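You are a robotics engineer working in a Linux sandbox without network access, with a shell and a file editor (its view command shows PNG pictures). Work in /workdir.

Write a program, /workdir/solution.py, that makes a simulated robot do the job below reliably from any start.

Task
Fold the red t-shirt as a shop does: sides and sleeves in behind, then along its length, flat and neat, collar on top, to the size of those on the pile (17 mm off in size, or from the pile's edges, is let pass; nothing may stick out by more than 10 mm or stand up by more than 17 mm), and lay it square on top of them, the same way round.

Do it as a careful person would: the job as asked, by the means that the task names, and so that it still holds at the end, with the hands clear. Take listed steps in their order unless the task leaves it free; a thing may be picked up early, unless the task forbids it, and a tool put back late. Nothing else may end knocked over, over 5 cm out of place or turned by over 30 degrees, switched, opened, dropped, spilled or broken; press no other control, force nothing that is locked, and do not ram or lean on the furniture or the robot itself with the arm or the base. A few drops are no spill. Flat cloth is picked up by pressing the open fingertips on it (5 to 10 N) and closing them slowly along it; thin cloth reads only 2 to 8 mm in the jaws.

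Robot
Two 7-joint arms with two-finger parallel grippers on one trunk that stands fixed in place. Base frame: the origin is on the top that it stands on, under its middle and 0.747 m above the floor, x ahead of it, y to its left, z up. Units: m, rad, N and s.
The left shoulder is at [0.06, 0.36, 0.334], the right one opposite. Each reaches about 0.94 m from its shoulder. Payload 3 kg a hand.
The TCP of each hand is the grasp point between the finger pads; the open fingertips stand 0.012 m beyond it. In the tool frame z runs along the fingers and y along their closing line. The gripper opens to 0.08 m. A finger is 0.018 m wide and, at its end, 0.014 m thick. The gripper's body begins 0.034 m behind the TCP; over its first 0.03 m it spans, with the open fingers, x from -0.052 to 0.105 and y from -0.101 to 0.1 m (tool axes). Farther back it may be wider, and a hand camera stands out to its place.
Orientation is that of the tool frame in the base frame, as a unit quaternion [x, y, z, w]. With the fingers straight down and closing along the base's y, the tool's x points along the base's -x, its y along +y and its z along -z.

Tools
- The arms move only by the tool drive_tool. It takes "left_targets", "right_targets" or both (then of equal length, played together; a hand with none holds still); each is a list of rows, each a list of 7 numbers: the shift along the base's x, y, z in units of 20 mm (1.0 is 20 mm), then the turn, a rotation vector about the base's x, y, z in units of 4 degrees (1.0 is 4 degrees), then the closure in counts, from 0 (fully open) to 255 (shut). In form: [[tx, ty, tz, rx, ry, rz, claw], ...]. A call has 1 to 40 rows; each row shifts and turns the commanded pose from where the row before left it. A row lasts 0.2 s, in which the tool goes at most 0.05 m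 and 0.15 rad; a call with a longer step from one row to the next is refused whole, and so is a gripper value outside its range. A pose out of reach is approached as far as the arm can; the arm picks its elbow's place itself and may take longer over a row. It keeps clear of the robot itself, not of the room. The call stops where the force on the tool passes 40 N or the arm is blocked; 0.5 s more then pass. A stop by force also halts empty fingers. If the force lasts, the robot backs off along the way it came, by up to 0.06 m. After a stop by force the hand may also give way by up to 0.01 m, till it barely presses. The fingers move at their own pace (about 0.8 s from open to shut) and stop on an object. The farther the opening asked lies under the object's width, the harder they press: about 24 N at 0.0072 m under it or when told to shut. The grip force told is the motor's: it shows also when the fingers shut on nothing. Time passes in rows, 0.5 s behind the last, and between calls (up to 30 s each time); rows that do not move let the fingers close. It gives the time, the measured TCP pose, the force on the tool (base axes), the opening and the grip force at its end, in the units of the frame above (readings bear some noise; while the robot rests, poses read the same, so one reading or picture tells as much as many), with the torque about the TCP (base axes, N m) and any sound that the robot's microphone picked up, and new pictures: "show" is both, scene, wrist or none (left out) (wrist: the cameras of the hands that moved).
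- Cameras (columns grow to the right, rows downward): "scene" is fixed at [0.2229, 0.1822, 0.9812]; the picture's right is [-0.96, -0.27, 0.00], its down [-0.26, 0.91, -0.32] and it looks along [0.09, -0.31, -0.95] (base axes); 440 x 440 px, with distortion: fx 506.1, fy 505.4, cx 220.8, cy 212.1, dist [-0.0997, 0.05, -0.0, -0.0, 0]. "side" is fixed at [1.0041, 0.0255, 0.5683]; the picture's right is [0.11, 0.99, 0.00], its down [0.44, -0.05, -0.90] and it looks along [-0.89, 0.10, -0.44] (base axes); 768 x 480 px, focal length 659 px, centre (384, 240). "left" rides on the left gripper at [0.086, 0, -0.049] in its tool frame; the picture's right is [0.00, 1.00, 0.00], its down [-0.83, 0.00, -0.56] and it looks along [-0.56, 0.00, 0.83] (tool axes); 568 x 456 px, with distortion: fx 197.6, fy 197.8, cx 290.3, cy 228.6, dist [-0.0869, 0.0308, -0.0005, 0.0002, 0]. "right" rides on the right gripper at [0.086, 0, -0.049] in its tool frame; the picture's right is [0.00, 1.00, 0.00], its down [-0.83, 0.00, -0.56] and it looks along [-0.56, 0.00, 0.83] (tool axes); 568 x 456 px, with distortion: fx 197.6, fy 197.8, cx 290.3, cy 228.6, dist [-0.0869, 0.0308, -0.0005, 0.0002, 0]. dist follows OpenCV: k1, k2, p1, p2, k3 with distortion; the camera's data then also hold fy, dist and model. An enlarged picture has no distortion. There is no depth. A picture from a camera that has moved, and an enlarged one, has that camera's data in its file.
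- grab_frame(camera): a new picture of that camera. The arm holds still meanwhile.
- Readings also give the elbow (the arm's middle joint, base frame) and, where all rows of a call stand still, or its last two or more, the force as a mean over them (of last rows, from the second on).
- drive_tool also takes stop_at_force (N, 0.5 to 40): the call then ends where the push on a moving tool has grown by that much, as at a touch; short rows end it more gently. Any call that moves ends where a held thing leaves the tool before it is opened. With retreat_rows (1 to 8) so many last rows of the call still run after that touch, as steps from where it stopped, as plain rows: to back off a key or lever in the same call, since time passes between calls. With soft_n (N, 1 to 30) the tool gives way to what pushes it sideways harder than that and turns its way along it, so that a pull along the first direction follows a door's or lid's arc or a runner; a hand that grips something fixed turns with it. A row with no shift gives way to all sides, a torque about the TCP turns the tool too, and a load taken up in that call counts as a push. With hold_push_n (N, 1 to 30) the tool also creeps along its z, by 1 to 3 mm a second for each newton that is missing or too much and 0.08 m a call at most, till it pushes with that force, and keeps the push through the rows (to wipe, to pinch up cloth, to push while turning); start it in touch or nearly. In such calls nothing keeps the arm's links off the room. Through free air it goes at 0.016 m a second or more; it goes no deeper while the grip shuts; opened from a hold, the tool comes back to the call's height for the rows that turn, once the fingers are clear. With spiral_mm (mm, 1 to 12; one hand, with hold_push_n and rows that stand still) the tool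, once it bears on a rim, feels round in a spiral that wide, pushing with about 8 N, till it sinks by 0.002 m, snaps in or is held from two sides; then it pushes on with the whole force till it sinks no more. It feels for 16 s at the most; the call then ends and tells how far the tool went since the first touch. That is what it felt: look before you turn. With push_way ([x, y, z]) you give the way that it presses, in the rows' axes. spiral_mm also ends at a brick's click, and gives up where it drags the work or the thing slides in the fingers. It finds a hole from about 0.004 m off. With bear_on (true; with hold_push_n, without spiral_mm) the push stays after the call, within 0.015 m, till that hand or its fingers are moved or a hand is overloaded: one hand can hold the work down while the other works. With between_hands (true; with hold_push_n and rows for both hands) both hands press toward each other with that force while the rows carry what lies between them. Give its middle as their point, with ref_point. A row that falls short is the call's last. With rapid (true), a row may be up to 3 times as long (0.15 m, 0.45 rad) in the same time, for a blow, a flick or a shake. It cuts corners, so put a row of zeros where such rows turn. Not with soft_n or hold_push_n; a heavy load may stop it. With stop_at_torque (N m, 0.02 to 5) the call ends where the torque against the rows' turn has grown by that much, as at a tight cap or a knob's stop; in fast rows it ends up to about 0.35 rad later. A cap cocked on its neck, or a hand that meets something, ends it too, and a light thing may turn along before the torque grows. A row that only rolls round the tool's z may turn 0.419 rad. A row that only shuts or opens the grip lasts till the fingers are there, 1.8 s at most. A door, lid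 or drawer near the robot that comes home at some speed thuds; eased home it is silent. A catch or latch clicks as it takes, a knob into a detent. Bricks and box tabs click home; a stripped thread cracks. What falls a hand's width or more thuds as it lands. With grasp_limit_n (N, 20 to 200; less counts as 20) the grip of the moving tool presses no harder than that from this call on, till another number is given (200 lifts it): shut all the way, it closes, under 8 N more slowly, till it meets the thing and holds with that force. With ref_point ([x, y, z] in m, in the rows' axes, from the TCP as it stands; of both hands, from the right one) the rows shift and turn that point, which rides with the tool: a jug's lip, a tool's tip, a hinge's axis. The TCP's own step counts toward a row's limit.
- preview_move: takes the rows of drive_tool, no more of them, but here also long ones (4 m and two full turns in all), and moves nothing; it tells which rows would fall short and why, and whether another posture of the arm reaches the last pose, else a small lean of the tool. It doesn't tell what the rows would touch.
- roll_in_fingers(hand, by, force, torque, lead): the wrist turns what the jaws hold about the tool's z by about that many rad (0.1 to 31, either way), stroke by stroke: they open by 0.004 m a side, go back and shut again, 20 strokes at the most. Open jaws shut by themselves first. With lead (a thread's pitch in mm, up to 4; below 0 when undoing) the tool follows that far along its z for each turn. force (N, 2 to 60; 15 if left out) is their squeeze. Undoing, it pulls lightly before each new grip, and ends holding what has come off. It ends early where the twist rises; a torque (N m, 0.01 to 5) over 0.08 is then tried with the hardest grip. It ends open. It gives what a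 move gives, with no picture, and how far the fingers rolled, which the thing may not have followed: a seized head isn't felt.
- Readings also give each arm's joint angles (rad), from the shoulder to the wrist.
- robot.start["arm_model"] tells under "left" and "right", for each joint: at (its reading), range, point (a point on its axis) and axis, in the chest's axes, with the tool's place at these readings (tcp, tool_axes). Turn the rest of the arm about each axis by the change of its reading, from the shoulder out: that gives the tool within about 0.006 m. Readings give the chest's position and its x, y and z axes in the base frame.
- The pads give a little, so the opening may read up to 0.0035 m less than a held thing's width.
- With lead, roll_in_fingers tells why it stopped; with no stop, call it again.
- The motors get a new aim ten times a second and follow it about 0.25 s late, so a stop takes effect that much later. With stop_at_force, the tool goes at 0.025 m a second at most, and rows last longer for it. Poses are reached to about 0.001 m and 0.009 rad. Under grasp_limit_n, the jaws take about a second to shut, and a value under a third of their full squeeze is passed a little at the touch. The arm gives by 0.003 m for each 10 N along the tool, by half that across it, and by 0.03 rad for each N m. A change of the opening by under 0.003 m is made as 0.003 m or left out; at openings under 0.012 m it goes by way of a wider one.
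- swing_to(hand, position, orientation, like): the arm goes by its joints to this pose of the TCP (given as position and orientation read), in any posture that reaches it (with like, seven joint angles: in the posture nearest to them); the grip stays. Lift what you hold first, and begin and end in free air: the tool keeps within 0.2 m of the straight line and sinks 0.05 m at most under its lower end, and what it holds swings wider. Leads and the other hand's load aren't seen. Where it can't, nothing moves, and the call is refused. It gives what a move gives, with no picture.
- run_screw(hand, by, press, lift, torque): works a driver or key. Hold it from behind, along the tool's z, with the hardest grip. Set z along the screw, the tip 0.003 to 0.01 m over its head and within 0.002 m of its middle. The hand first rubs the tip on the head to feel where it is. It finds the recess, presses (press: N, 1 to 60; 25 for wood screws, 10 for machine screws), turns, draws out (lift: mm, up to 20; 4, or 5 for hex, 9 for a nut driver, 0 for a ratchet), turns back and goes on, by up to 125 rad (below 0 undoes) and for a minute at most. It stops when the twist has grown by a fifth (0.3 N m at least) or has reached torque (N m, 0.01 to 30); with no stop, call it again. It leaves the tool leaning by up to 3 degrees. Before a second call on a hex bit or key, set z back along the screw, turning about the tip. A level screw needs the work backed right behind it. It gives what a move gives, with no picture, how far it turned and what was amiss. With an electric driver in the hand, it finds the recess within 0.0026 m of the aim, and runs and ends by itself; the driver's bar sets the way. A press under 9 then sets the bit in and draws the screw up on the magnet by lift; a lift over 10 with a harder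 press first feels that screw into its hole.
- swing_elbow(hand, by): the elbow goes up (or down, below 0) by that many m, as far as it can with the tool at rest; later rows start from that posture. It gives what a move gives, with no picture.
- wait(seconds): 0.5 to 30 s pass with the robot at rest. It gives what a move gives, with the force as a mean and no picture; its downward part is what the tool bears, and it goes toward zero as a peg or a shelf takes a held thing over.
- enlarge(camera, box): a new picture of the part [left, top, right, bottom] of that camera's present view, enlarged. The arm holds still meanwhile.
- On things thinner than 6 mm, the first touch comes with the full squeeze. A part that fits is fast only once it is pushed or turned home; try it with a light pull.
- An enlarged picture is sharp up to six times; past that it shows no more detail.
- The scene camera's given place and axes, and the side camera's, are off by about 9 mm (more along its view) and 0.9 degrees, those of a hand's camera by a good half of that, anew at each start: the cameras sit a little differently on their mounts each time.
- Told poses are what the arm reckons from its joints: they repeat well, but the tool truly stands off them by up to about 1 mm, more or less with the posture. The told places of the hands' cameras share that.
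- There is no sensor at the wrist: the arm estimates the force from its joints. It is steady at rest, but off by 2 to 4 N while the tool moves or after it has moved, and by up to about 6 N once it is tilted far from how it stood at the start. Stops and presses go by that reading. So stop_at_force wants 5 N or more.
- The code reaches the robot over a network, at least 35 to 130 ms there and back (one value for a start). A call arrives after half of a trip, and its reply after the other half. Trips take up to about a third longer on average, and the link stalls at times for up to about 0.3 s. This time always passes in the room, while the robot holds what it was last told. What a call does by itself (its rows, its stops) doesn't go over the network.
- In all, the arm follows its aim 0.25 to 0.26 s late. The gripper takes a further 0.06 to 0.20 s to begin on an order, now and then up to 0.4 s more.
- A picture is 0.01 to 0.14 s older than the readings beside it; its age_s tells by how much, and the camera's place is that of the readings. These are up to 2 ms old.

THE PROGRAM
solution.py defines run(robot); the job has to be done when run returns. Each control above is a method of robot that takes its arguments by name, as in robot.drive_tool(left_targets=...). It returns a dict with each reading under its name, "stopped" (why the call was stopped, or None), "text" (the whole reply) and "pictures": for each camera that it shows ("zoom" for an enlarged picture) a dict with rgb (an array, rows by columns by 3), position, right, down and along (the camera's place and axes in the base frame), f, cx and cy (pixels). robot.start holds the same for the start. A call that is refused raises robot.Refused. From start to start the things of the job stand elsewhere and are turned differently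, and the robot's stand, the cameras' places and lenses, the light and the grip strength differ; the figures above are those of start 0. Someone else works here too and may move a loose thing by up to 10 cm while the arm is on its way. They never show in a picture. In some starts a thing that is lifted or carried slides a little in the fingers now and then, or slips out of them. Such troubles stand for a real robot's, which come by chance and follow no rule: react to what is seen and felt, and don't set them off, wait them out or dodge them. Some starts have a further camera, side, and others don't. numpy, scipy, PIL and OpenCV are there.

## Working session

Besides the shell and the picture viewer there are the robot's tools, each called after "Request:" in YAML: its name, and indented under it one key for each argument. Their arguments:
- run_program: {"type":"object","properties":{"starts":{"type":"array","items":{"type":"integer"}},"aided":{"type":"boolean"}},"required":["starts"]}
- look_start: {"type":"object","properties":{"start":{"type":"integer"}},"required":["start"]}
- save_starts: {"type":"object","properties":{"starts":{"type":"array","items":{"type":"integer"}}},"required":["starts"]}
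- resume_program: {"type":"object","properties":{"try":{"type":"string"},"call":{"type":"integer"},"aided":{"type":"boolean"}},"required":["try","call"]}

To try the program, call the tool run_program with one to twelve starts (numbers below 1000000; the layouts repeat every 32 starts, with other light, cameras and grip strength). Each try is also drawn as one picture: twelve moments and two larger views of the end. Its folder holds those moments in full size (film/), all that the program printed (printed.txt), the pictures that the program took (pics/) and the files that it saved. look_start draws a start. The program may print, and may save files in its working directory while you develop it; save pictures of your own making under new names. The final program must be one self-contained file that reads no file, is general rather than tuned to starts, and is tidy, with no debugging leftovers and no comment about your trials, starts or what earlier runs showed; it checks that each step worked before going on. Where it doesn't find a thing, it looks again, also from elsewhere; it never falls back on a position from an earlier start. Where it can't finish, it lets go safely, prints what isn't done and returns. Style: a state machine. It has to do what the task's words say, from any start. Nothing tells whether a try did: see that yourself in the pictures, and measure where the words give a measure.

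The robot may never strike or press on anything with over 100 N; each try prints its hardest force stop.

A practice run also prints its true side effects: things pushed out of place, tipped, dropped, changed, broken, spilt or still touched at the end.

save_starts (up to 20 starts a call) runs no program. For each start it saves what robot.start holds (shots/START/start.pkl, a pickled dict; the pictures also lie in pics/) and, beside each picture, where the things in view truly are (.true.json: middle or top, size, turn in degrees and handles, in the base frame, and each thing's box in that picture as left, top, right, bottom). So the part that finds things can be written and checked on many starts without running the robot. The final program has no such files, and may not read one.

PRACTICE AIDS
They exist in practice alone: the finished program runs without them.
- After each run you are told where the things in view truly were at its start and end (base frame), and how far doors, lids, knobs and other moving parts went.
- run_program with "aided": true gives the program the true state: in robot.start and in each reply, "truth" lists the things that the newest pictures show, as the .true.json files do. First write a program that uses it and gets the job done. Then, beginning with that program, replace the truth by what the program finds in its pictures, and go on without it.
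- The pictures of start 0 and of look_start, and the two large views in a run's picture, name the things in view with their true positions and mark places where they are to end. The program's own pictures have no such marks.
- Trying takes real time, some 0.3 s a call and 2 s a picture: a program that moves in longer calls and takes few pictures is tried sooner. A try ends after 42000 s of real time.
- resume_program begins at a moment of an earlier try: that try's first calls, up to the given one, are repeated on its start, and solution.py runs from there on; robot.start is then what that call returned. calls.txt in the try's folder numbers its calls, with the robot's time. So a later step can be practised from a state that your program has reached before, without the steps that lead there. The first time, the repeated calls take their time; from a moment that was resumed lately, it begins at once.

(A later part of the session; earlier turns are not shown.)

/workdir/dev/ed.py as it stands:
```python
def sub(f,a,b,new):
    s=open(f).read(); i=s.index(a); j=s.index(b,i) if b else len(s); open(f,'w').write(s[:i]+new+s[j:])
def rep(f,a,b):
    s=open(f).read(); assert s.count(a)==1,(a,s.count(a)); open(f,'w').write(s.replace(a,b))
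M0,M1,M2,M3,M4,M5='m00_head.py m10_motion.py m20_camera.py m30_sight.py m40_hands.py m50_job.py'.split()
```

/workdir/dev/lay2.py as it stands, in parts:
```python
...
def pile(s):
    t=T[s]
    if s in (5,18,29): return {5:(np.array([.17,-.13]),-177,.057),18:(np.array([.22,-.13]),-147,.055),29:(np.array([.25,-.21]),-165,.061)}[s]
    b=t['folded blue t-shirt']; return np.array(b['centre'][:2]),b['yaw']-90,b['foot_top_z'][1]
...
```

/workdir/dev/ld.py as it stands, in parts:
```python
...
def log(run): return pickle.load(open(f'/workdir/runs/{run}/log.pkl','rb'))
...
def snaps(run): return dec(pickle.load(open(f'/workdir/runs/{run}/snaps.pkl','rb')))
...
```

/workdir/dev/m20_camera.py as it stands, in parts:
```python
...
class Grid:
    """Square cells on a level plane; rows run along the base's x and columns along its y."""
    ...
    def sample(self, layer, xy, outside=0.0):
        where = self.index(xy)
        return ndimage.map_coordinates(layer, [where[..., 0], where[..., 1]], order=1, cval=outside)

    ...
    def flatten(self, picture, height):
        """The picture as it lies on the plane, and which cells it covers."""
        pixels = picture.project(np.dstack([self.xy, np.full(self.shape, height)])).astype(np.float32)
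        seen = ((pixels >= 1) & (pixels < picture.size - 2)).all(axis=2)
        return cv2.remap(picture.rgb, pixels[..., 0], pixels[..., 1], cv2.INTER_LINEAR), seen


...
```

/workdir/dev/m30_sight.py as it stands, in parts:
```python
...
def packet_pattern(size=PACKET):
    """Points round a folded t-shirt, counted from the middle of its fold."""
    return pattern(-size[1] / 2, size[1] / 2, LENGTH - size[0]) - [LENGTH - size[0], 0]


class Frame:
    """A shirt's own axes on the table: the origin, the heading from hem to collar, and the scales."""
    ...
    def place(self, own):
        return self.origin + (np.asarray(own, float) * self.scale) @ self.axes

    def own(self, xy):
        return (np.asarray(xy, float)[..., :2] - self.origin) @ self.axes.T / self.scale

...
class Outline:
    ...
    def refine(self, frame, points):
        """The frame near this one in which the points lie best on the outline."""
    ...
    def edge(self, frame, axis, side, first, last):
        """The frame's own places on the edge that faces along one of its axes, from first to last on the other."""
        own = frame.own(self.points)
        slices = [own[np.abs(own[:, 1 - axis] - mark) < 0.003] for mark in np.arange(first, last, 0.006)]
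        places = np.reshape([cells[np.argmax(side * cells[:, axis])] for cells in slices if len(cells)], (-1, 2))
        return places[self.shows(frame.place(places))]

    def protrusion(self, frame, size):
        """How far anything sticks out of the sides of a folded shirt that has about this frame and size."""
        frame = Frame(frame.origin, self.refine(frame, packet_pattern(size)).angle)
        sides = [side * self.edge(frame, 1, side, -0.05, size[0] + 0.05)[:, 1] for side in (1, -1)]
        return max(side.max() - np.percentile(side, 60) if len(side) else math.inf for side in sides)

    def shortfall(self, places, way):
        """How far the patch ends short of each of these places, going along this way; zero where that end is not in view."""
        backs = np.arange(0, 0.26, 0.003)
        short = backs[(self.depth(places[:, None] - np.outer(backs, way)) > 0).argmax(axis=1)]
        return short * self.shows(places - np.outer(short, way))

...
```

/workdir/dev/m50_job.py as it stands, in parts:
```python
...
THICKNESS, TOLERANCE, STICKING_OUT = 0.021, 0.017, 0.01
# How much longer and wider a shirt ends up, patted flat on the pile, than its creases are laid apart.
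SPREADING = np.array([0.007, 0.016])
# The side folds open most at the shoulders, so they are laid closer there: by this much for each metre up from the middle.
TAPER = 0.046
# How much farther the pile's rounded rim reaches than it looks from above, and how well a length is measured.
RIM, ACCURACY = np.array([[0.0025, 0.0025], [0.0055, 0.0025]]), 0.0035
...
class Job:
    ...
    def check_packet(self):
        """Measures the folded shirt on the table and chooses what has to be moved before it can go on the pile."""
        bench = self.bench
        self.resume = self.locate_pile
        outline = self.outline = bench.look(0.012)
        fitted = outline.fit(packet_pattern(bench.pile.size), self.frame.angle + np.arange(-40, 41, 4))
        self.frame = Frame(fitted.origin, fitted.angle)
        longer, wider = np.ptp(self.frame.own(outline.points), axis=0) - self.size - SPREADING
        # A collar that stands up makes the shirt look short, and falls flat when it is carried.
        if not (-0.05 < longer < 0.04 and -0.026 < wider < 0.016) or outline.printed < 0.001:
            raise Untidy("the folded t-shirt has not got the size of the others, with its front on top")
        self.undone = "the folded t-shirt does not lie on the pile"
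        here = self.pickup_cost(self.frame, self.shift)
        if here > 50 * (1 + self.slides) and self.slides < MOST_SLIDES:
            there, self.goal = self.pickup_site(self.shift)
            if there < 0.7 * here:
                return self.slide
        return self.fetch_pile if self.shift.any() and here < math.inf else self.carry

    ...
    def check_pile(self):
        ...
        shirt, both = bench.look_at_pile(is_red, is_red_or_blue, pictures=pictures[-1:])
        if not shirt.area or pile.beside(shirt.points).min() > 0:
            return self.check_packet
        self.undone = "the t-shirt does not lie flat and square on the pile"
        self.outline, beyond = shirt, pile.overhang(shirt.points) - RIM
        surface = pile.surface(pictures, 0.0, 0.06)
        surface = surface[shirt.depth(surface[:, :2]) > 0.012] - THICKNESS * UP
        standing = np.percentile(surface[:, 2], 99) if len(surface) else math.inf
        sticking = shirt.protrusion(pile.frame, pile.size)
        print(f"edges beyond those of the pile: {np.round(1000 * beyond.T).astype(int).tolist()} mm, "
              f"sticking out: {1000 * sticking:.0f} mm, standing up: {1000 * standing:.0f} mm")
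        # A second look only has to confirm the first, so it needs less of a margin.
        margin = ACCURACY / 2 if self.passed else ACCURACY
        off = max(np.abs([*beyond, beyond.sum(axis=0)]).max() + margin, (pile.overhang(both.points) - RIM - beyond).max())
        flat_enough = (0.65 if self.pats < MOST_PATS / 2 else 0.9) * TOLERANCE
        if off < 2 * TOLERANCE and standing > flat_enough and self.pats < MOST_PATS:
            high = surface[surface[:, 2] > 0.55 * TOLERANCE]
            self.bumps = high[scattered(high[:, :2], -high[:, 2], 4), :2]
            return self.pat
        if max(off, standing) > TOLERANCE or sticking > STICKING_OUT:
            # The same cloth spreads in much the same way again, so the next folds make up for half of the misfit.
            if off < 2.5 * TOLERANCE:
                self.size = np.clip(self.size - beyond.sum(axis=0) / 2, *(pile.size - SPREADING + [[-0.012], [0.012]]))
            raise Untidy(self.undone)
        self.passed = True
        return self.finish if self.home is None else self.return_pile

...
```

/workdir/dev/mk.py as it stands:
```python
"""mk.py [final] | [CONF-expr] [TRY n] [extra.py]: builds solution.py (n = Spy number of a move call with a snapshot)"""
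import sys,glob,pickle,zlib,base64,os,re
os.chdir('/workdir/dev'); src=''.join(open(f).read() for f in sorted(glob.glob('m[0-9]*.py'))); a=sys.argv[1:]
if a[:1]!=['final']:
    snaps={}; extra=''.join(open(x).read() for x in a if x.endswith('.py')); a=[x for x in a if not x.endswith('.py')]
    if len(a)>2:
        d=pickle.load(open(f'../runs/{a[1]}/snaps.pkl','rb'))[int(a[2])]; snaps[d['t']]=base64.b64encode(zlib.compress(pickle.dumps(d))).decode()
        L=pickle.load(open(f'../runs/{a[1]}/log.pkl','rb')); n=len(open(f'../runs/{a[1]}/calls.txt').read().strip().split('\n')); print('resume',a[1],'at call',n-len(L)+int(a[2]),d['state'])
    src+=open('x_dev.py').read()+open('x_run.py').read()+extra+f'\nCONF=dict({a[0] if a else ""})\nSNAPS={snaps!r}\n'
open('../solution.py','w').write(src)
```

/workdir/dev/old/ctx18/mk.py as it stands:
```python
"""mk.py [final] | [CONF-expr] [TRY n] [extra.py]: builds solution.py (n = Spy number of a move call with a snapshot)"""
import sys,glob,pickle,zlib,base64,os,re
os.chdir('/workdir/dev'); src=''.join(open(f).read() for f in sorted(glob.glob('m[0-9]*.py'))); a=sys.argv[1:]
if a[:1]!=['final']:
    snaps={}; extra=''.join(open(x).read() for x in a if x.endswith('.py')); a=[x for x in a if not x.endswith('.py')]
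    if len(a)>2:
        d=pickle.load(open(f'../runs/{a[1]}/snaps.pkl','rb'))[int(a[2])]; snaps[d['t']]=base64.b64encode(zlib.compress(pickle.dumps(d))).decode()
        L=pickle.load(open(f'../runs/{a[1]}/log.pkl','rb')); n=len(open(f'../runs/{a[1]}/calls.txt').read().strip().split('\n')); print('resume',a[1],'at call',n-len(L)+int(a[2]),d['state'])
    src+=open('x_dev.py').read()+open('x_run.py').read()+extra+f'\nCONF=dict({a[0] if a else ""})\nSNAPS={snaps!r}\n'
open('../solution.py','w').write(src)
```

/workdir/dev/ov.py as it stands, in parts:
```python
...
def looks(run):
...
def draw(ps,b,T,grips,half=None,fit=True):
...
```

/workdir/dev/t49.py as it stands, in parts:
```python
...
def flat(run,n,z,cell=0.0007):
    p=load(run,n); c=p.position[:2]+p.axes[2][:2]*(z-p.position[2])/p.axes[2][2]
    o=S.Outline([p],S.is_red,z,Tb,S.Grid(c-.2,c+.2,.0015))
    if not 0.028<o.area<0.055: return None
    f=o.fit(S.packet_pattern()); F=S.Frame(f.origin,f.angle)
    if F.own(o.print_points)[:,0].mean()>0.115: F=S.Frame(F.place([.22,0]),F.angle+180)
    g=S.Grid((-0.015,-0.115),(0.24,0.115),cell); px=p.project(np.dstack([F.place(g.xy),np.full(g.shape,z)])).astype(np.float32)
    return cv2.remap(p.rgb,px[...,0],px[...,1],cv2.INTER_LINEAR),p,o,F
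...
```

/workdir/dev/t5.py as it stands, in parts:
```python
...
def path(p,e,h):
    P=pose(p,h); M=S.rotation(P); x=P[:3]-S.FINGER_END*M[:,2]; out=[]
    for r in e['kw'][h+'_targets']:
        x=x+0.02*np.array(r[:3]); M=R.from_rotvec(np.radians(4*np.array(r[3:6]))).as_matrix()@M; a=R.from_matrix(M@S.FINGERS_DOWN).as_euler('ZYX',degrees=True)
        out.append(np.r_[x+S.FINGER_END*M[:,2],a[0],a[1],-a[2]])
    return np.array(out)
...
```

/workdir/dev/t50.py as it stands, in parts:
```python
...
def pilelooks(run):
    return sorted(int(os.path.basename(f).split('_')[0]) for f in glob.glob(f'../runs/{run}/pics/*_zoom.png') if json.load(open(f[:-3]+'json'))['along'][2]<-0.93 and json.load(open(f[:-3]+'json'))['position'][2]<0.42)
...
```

View /workdir/v/a.png

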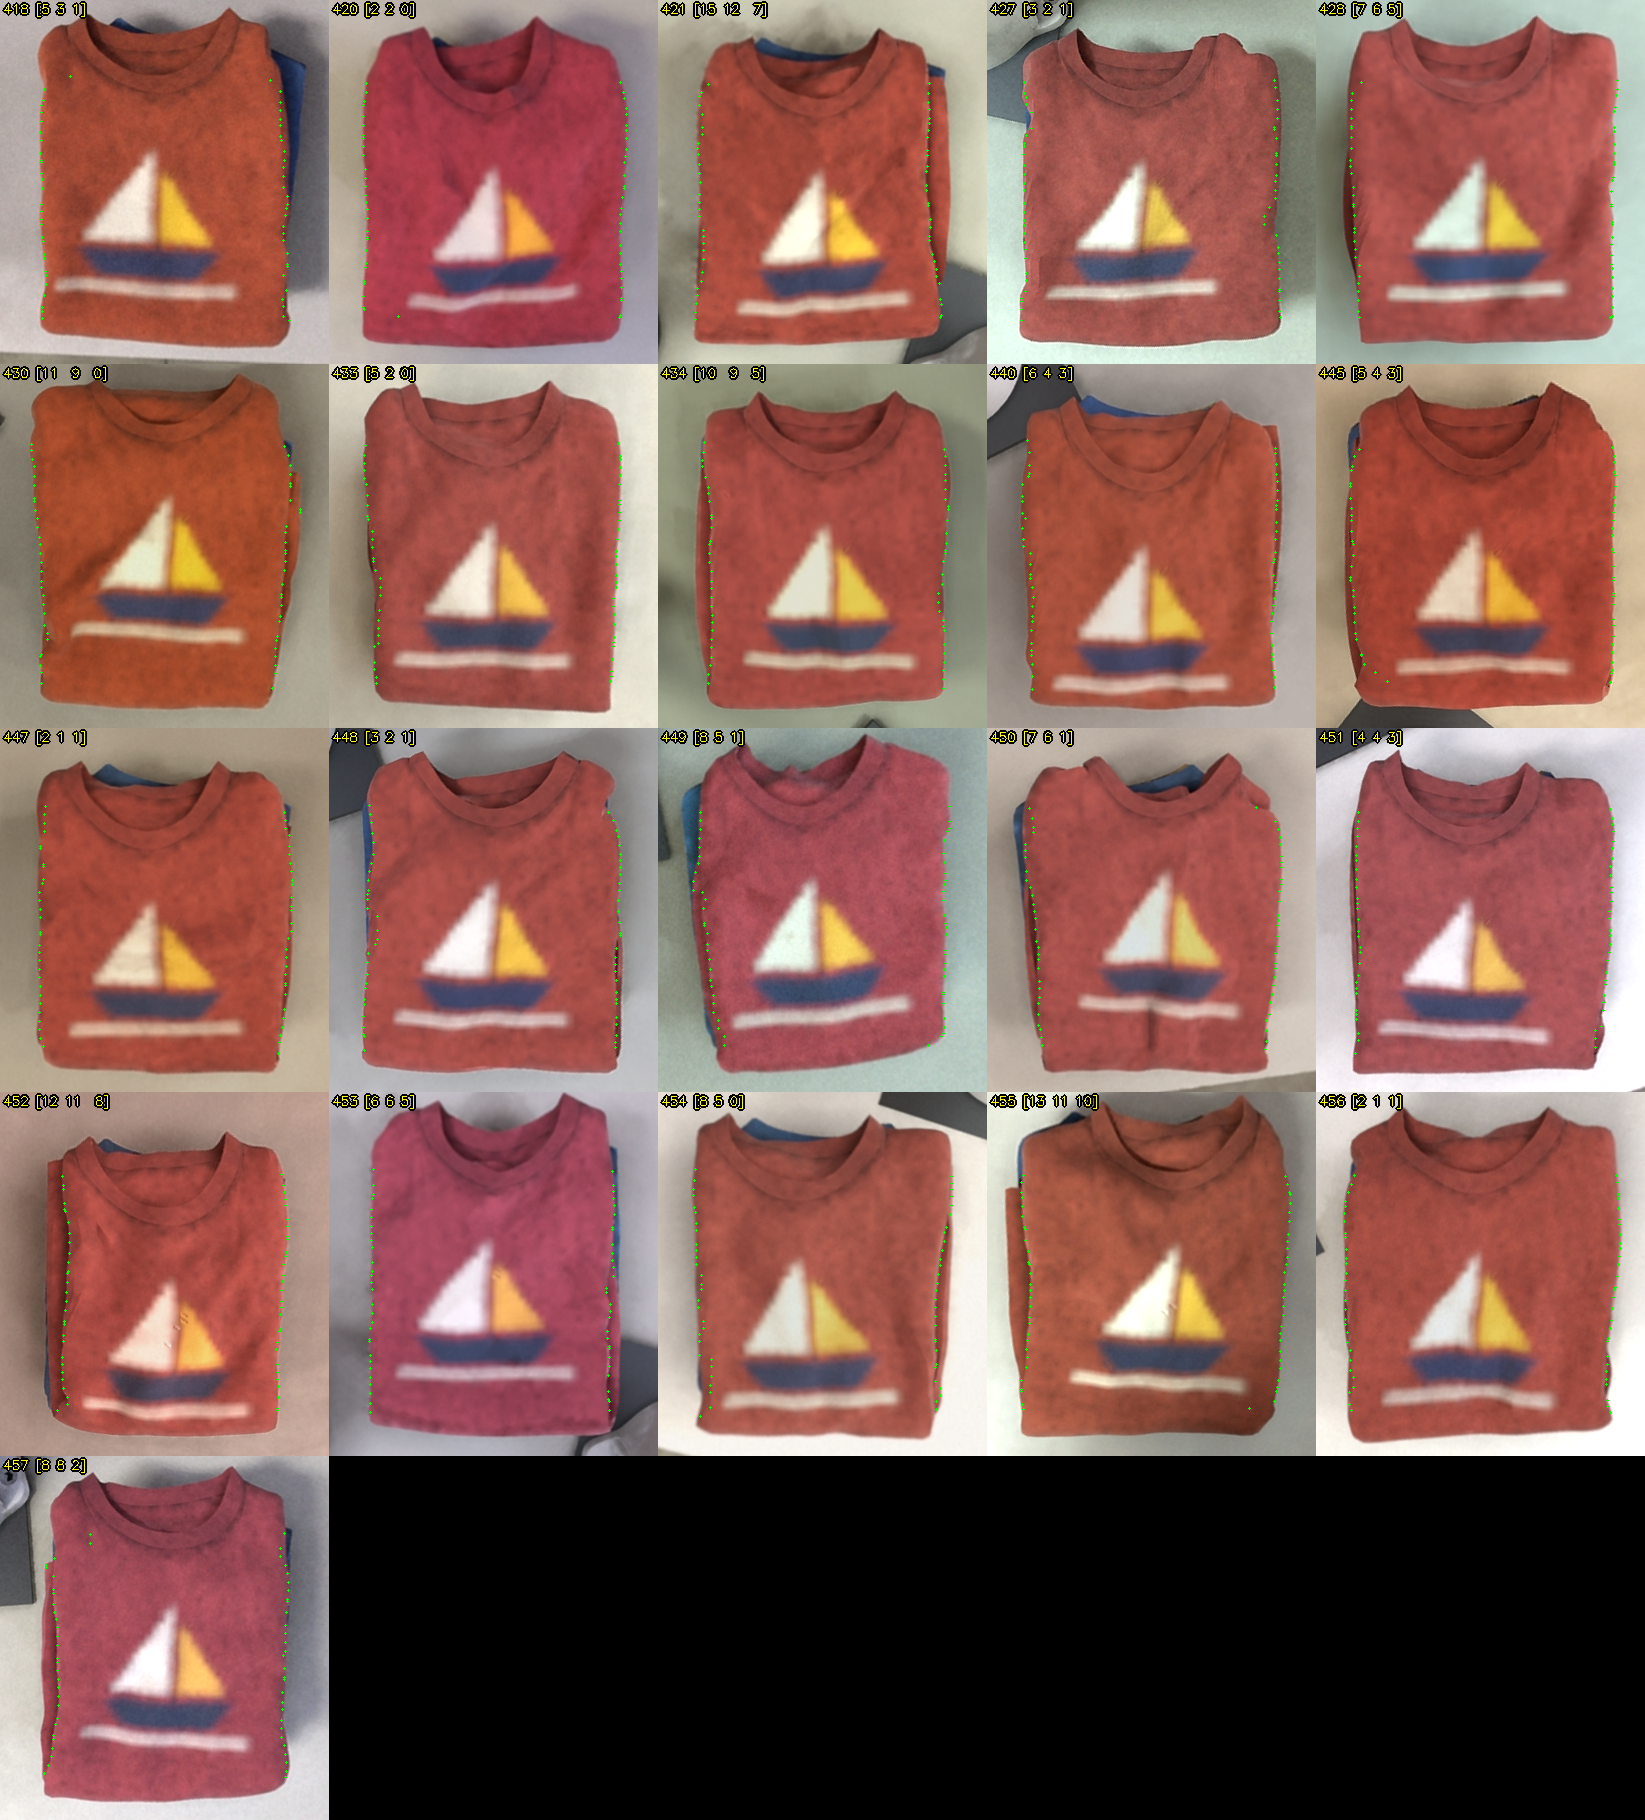

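```bash
cd /workdir/dev; mkdir -p old/ctx20; cp m[0-5]0_*.py old/ctx20/; timeout 500 python3 t29.py 086 2>&1 | cut -c1-100; sed -n 1,40p m20_camera.py
```

```text
Traceback (most recent call last):
  File "/workdir/dev/t29.py", line 3, in <module>
    from top import P
ImportError: cannot import name 'P' from 'top' (/workdir/dev/top.py)

# ----------------------------------------------------------------------------------------------
# Pictures
# ----------------------------------------------------------------------------------------------

class Picture:
    """A picture with the data of its camera."""

    def __init__(self, data):
        self.rgb = np.ascontiguousarray(data["rgb"], np.uint8)
        self.position = np.array(data["position"], float)
        self.axes = np.array([data["right"], data["down"], data["along"]], float)
        self.focal = np.array([data["f"], data.get("fy", data["f"])], float)
        self.centre = np.array([data["cx"], data["cy"]], float)
        self.dist = np.array(data.get("dist", np.zeros(5)), float)
        self.size = np.array(self.rgb.shape[1::-1])

    def project(self, points):
        local = (np.asarray(points, float) - self.position) @ self.axes.T
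        depth = np.maximum(local[..., 2], 1e-3)
        x, y = local[..., 0] / depth, local[..., 1] / depth
        k1, k2, p1, p2, k3 = self.dist
        r2 = x * x + y * y
        gain = 1 + r2 * (k1 + r2 * (k2 + r2 * k3))
        bent = np.stack([x * gain + 2 * p1 * x * y + p2 * (r2 + 2 * x * x),
                         y * gain + p1 * (r2 + 2 * y * y) + 2 * p2 * x * y], -1)
        return np.where(((local[..., 2] > 0.01) & (r2 < 6))[..., None], bent * self.focal + self.centre, -1e4)

    def unhidden(self, points):
        """Which of these points a hand's camera sees clear of its own fingers."""
        local = (points - self.position) @ self.axes.T
        return local[..., 1] < 0.26 * local[..., 2]

    def correct(self, pose, shift, turn):
        """Shifts a hand's camera, and turns it about the fingertips, by amounts given in tool axes."""
        spin = Rotation.from_rotvec(rotation(pose) @ turn)
        self.position = pose[:3] + spin.apply(self.position + rotation(pose) @ shift - pose[:3])
        self.axes = spin.apply(self.axes)
```

```bash
cd /workdir/dev; cat > /tmp/w/x.py <<'E'
from ov import *
for run in [os.path.basename(d) for d in sorted(glob.glob('../runs/086*'))]:
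    sn=snaps(run); LK=None
    for k in [k for k in sn if sn[k]['state']=='carry']:
        LK=LK or looks(run); n,ps,b,T,grips=[x for x in LK if x[0]<=k+4][-1]; o=draw(ps,b,T,grips)[1]; f=sn[k]['job']['frame']; pile=sn[k]['bench']['pile']
        cr=sn[k]['job']['creases']
        print(run,(1000*pile.size).round(),(1000*(np.ptp(f.own(o.points),axis=0)-pile.size)).round(),'creases',[round(1000*(cr[1](x)-cr[-1](x))) for x in (0.012,0.2,0.33,0.41)])
E
timeout 550 python3 - < /tmp/w/x.py
```

```text
086_start418 [221. 183.] [-19.  -5.] creases [183, 166, 154, 147]
086_start418 [220. 183.] [-31. -14.] creases [163, 160, 158, 156]
086_start420 [221. 184.] [-24.  -4.] creases [167, 172, 176, 178]
086_start421 [221. 183.] [-5.  7.] creases [190, 179, 171, 166]
086_start421 [221. 183.] [-2. -3.] creases [175, 168, 163, 160]
086_start427 [222. 184.] [-28.  -1.] creases [177, 169, 163, 160]
086_start428 [220. 183.] [16.  1.] creases [173, 175, 176, 177]
086_start430 [222. 184.] [-7. -9.] creases [174, 164, 157, 153]
086_start433 [220. 182.] [20. -9.] creases [172, 162, 154, 150]
086_start433 [220. 182.] [-19.  -7.] creases [177, 169, 163, 160]
086_start434 [222. 184.] [-25.  -3.] creases [174, 168, 163, 160]
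086_start436 [220. 182.] [-14.   2.] creases [178, 171, 166, 163]
086_start436 [220. 182.] [-17. -18.] creases [162, 154, 149, 145]
086_start440 [221. 183.] [-14.  -6.] creases [178, 165, 157, 151]
086_start445 [221. 182.] [-29.  -2.] creases [171, 167, 165, 163]
086_start445 [221. 183.] [-28.   6.] creases [174, 171, 168, 167]
086_start447 [220. 182.] [1. 3.] creases [176, 163, 155, 149]
```

```bash
cd /workdir/dev; cat > /tmp/w/x.py <<'E'
from ed import *
sub(M3,'    def protrusion(self','    def shortfall(self','''    def protrusion(self, picture, frame, size):
        """How far anything sticks out beside the top layer of a folded shirt that has about this frame and size."""
        frame = Frame(frame.origin, self.refine(frame, packet_pattern(size)).angle)
        grid, insets, reaches = Grid(self.middle - 0.2, self.middle + 0.2, 0.001), np.arange(0.003, 0.026, 0.001), []
        shade = np.log(cv2.GaussianBlur(grid.flatten(picture, self.height)[0][..., 0].astype(np.float32), (0, 0), 0.8) + 5)
        for side in (1, -1):
            rim = self.edge(frame, 1, side, -0.05, size[0] + 0.05)
            inward = frame.place(rim[:, None] - np.outer(insets, [0, side]))
            # Where a lower layer shows, the top one begins with a step from shadow to light.
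            steps = np.gradient(grid.sample(shade, inward), axis=1)
            steps *= self.grid.sample(self.plain, inward) > np.minimum(0.006, insets / 2)
            top = side * rim[:, 1] - insets[steps.argmax(axis=1)] * (steps.max(axis=1) > 0.035)
            reaches.append((side * rim[:, 1]).max() - np.percentile(top, 75))
        return max(reaches)

''')
rep(M5,'shirt.protrusion(pile.frame, pile.size)','shirt.protrusion(pictures[-1], pile.frame, pile.size)')
rep(M5,'or sticking > STICKING_OUT:','or sticking + margin - ACCURACY / 2 > STICKING_OUT:')
rep(M5,'SPREADING = np.array([0.007, 0.016])','SPREADING = np.array([0.007, 0.018])')
rep(M5,'TAPER = 0.046','TAPER = 0.015')
rep(M5,'-0.026 < wider < 0.016','-0.03 < wider < 0.014')
E
python3 - < /tmp/w/x.py; python3 mk.py final; cat ld.py | head -20; cat > /tmp/w/x.py <<'E'
from t50 import *
for a in ('079','086','087'):
    for d in sorted(glob.glob(f'../runs/{a}*')):
        if 'Done:' not in open(d+'/printed.txt').read(): continue
        v=[]
        for k in pilelooks(d[8:])[::-1][:12:3]:
            r=flat(d[8:],k,0.067)
            if r: v.append(round(1000*r[2].protrusion(r[1],r[3],np.array([.221,.183])),1))
        print(d[8:],*v)
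E
python3 - < /tmp/w/x.py; sed -n '/def protrusion/,/def farthest/p' m30_sight.py
```

```text
"""loads the program's modules and saved pictures"""
import glob,types,pickle,cv2,numpy as np,sys,os
from scipy.spatial.transform import Rotation
S=types.ModuleType('S'); exec(compile(''.join(open(f).read() for f in sorted(glob.glob('/workdir/dev/m[0-9]*.py'))),'S','exec'),S.__dict__)
def raw(f):
    d=pickle.load(open(f,'rb')); d['rgb']=cv2.imdecode(d['jpg'],1)[:,:,::-1]; return d
def pic(f): return S.Picture(raw(f))
def log(run): return pickle.load(open(f'/workdir/runs/{run}/log.pkl','rb'))
def pose(e,h):
    R=Rotation.from_quat(e[h+'_orientation']).as_matrix(); y,p,r=Rotation.from_matrix(R@S.FINGERS_DOWN).as_euler('ZYX',degrees=True)
    return np.r_[np.array(e[h+'_position'])+0.012*R[:,2],y,p,-r]
def dec(o):
    if isinstance(o,tuple) and len(o)==3 and isinstance(o[0],str) and o[0]=='@':
        x=object.__new__(getattr(S,o[1])); x.__dict__.update(dec(o[2])); return x
    if isinstance(o,dict): return {k:dec(v) for k,v in o.items()}
    return o
def snaps(run): return dec(pickle.load(open(f'/workdir/runs/{run}/snaps.pkl','rb')))
def sheet(ims,cols,w,h,out='/workdir/v/a.png'):
    rows=(len(ims)+cols-1)//cols; o=np.zeros((rows*h,cols*w,3),np.uint8)
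    for i,im in enumerate(ims):
079_start359 15.0 13.2 13.7 8.1
079_start363 4.6 3.6 4.2 3.1
079_start366 4.9 7.2 5.4 5.0
079_start367 11.5 11.9 8.6 7.8
079_start369 9.1 10.1 9.9 11.3
079_start375 5.0 6.3 3.3 3.0
079_start379 1.3 1.6 2.2 3.2
079_start380 6.1 6.8 4.5 8.9
086_start418 3.5 2.1 3.4 3.2
086_start420 2.2 2.2 1.7 1.4
086_start421 11.5 14.3 14.0 13.4
086_start427 2.7 1.4 1.6 2.7
086_start428 6.8 4.2 8.3 8.6
086_start430 10.6 9.9 11.1 9.1
086_start433 3.7 5.6 6.7 6.5
086_start434 8.7 5.8 6.5 11.6
086_start440 4.2 5.4 4.8 3.8
086_start445 4.4 2.6 8.5 9.9
086_start447 2.2 2.4 3.1
087_start448 3.2 3.7 2.0 4.1
087_start449 8.4 9.5 10.5 10.4
087_start450 5.0 5.8 6.0 4.9
087_start451 3.6 3.6 4.0 3.4
087_start452 11.7 12.2 12.1 12.6
087_start453 5.9 6.2 6.8 7.2
087_start454 5.2 6.7 3.8 7.0
087_start455 13.2 12.2 13.3 4.8
087_start456 2.3 1.8 1.6 1.1
087_start457 7.8 7.4 2.7 3.7
    def protrusion(self, picture, frame, size):
        """How far anything sticks out beside the top layer of a folded shirt that has about this frame and size."""
        frame = Frame(frame.origin, self.refine(frame, packet_pattern(size)).angle)
        grid, insets, reaches = Grid(self.middle - 0.2, self.middle + 0.2, 0.001), np.arange(0.003, 0.026, 0.001), []
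        shade = np.log(cv2.GaussianBlur(grid.flatten(picture, self.height)[0][..., 0].astype(np.float32), (0, 0), 0.8) + 5)
        for side in (1, -1):
            rim = self.edge(frame, 1, side, -0.05, size[0] + 0.05)
            inward = frame.place(rim[:, None] - np.outer(insets, [0, side]))
            # Where a lower layer shows, the top one begins with a step from shadow to light.
            steps = np.gradient(grid.sample(shade, inward), axis=1)
            steps *= self.grid.sample(self.plain, inward) > np.minimum(0.006, insets / 2)
            top = side * rim[:, 1] - insets[steps.argmax(axis=1)] * (steps.max(axis=1) > 0.035)
            reaches.append((side * rim[:, 1]).max() - np.percentile(top, 75))
        return max(reaches)

    def shortfall(self, places, way):
        """How far the patch ends short of each of these places, going along this way; zero where that end is not in view."""
        backs = np.arange(0, 0.26, 0.003)
        short = backs[(self.depth(places[:, None] - np.outer(backs, way)) > 0).argmax(axis=1)]
        return short * self.shows(places - np.outer(short, way))

    def farthest(self, place):
```

```bash
cd /workdir/dev; cat > /tmp/w/x.py <<'E'
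from ed import *
rep(M3,'np.percentile(top, 75))','np.percentile(top, 75) if len(rim) else math.inf)')
rep(M5,'sticking + margin - ACCURACY / 2 > STICKING_OUT:','sticking > (1.0 if self.passed else 0.9) * STICKING_OUT:')
E
python3 - < /tmp/w/x.py; python3 mk.py final; python3 -m pyflakes ../solution.py 2>&1 | head; python3 -c "import ast;ast.parse(open('/workdir/solution.py').read())"; tail -5 ../solution.py; cat some.sh; (timeout 400 sh some.sh 3 2>&1 | tail -8); cp ../solution.py old/solution_089.py
```

```text
python3.13: No module named pyflakes
        return None


def run(robot):
    Job(robot).run()
cd /workdir/dev; export OMP_NUM_THREADS=1 OPENBLAS_NUM_THREADS=1
echo "$@" | tr ' ' '\n' | xargs -P2 -n1 python3 world.py | sort -n | sed 's/draw_out/draw/g;s/fold_//g' | cut -c1-420; python3 lays.py "$@"
3 draw 1 spread 13 smooth <26%-20> 13 12 slide (-5) 14 14 smooth <14%-25> 11 11 side <14%-25> 13 22 13 side x 7 slide (-84) 1 1 side 7 7 length x 52 11 slide (-6) 0 0 length 12 12 x 27/2s slide (65) 19 19 13 carry 13 pat
```

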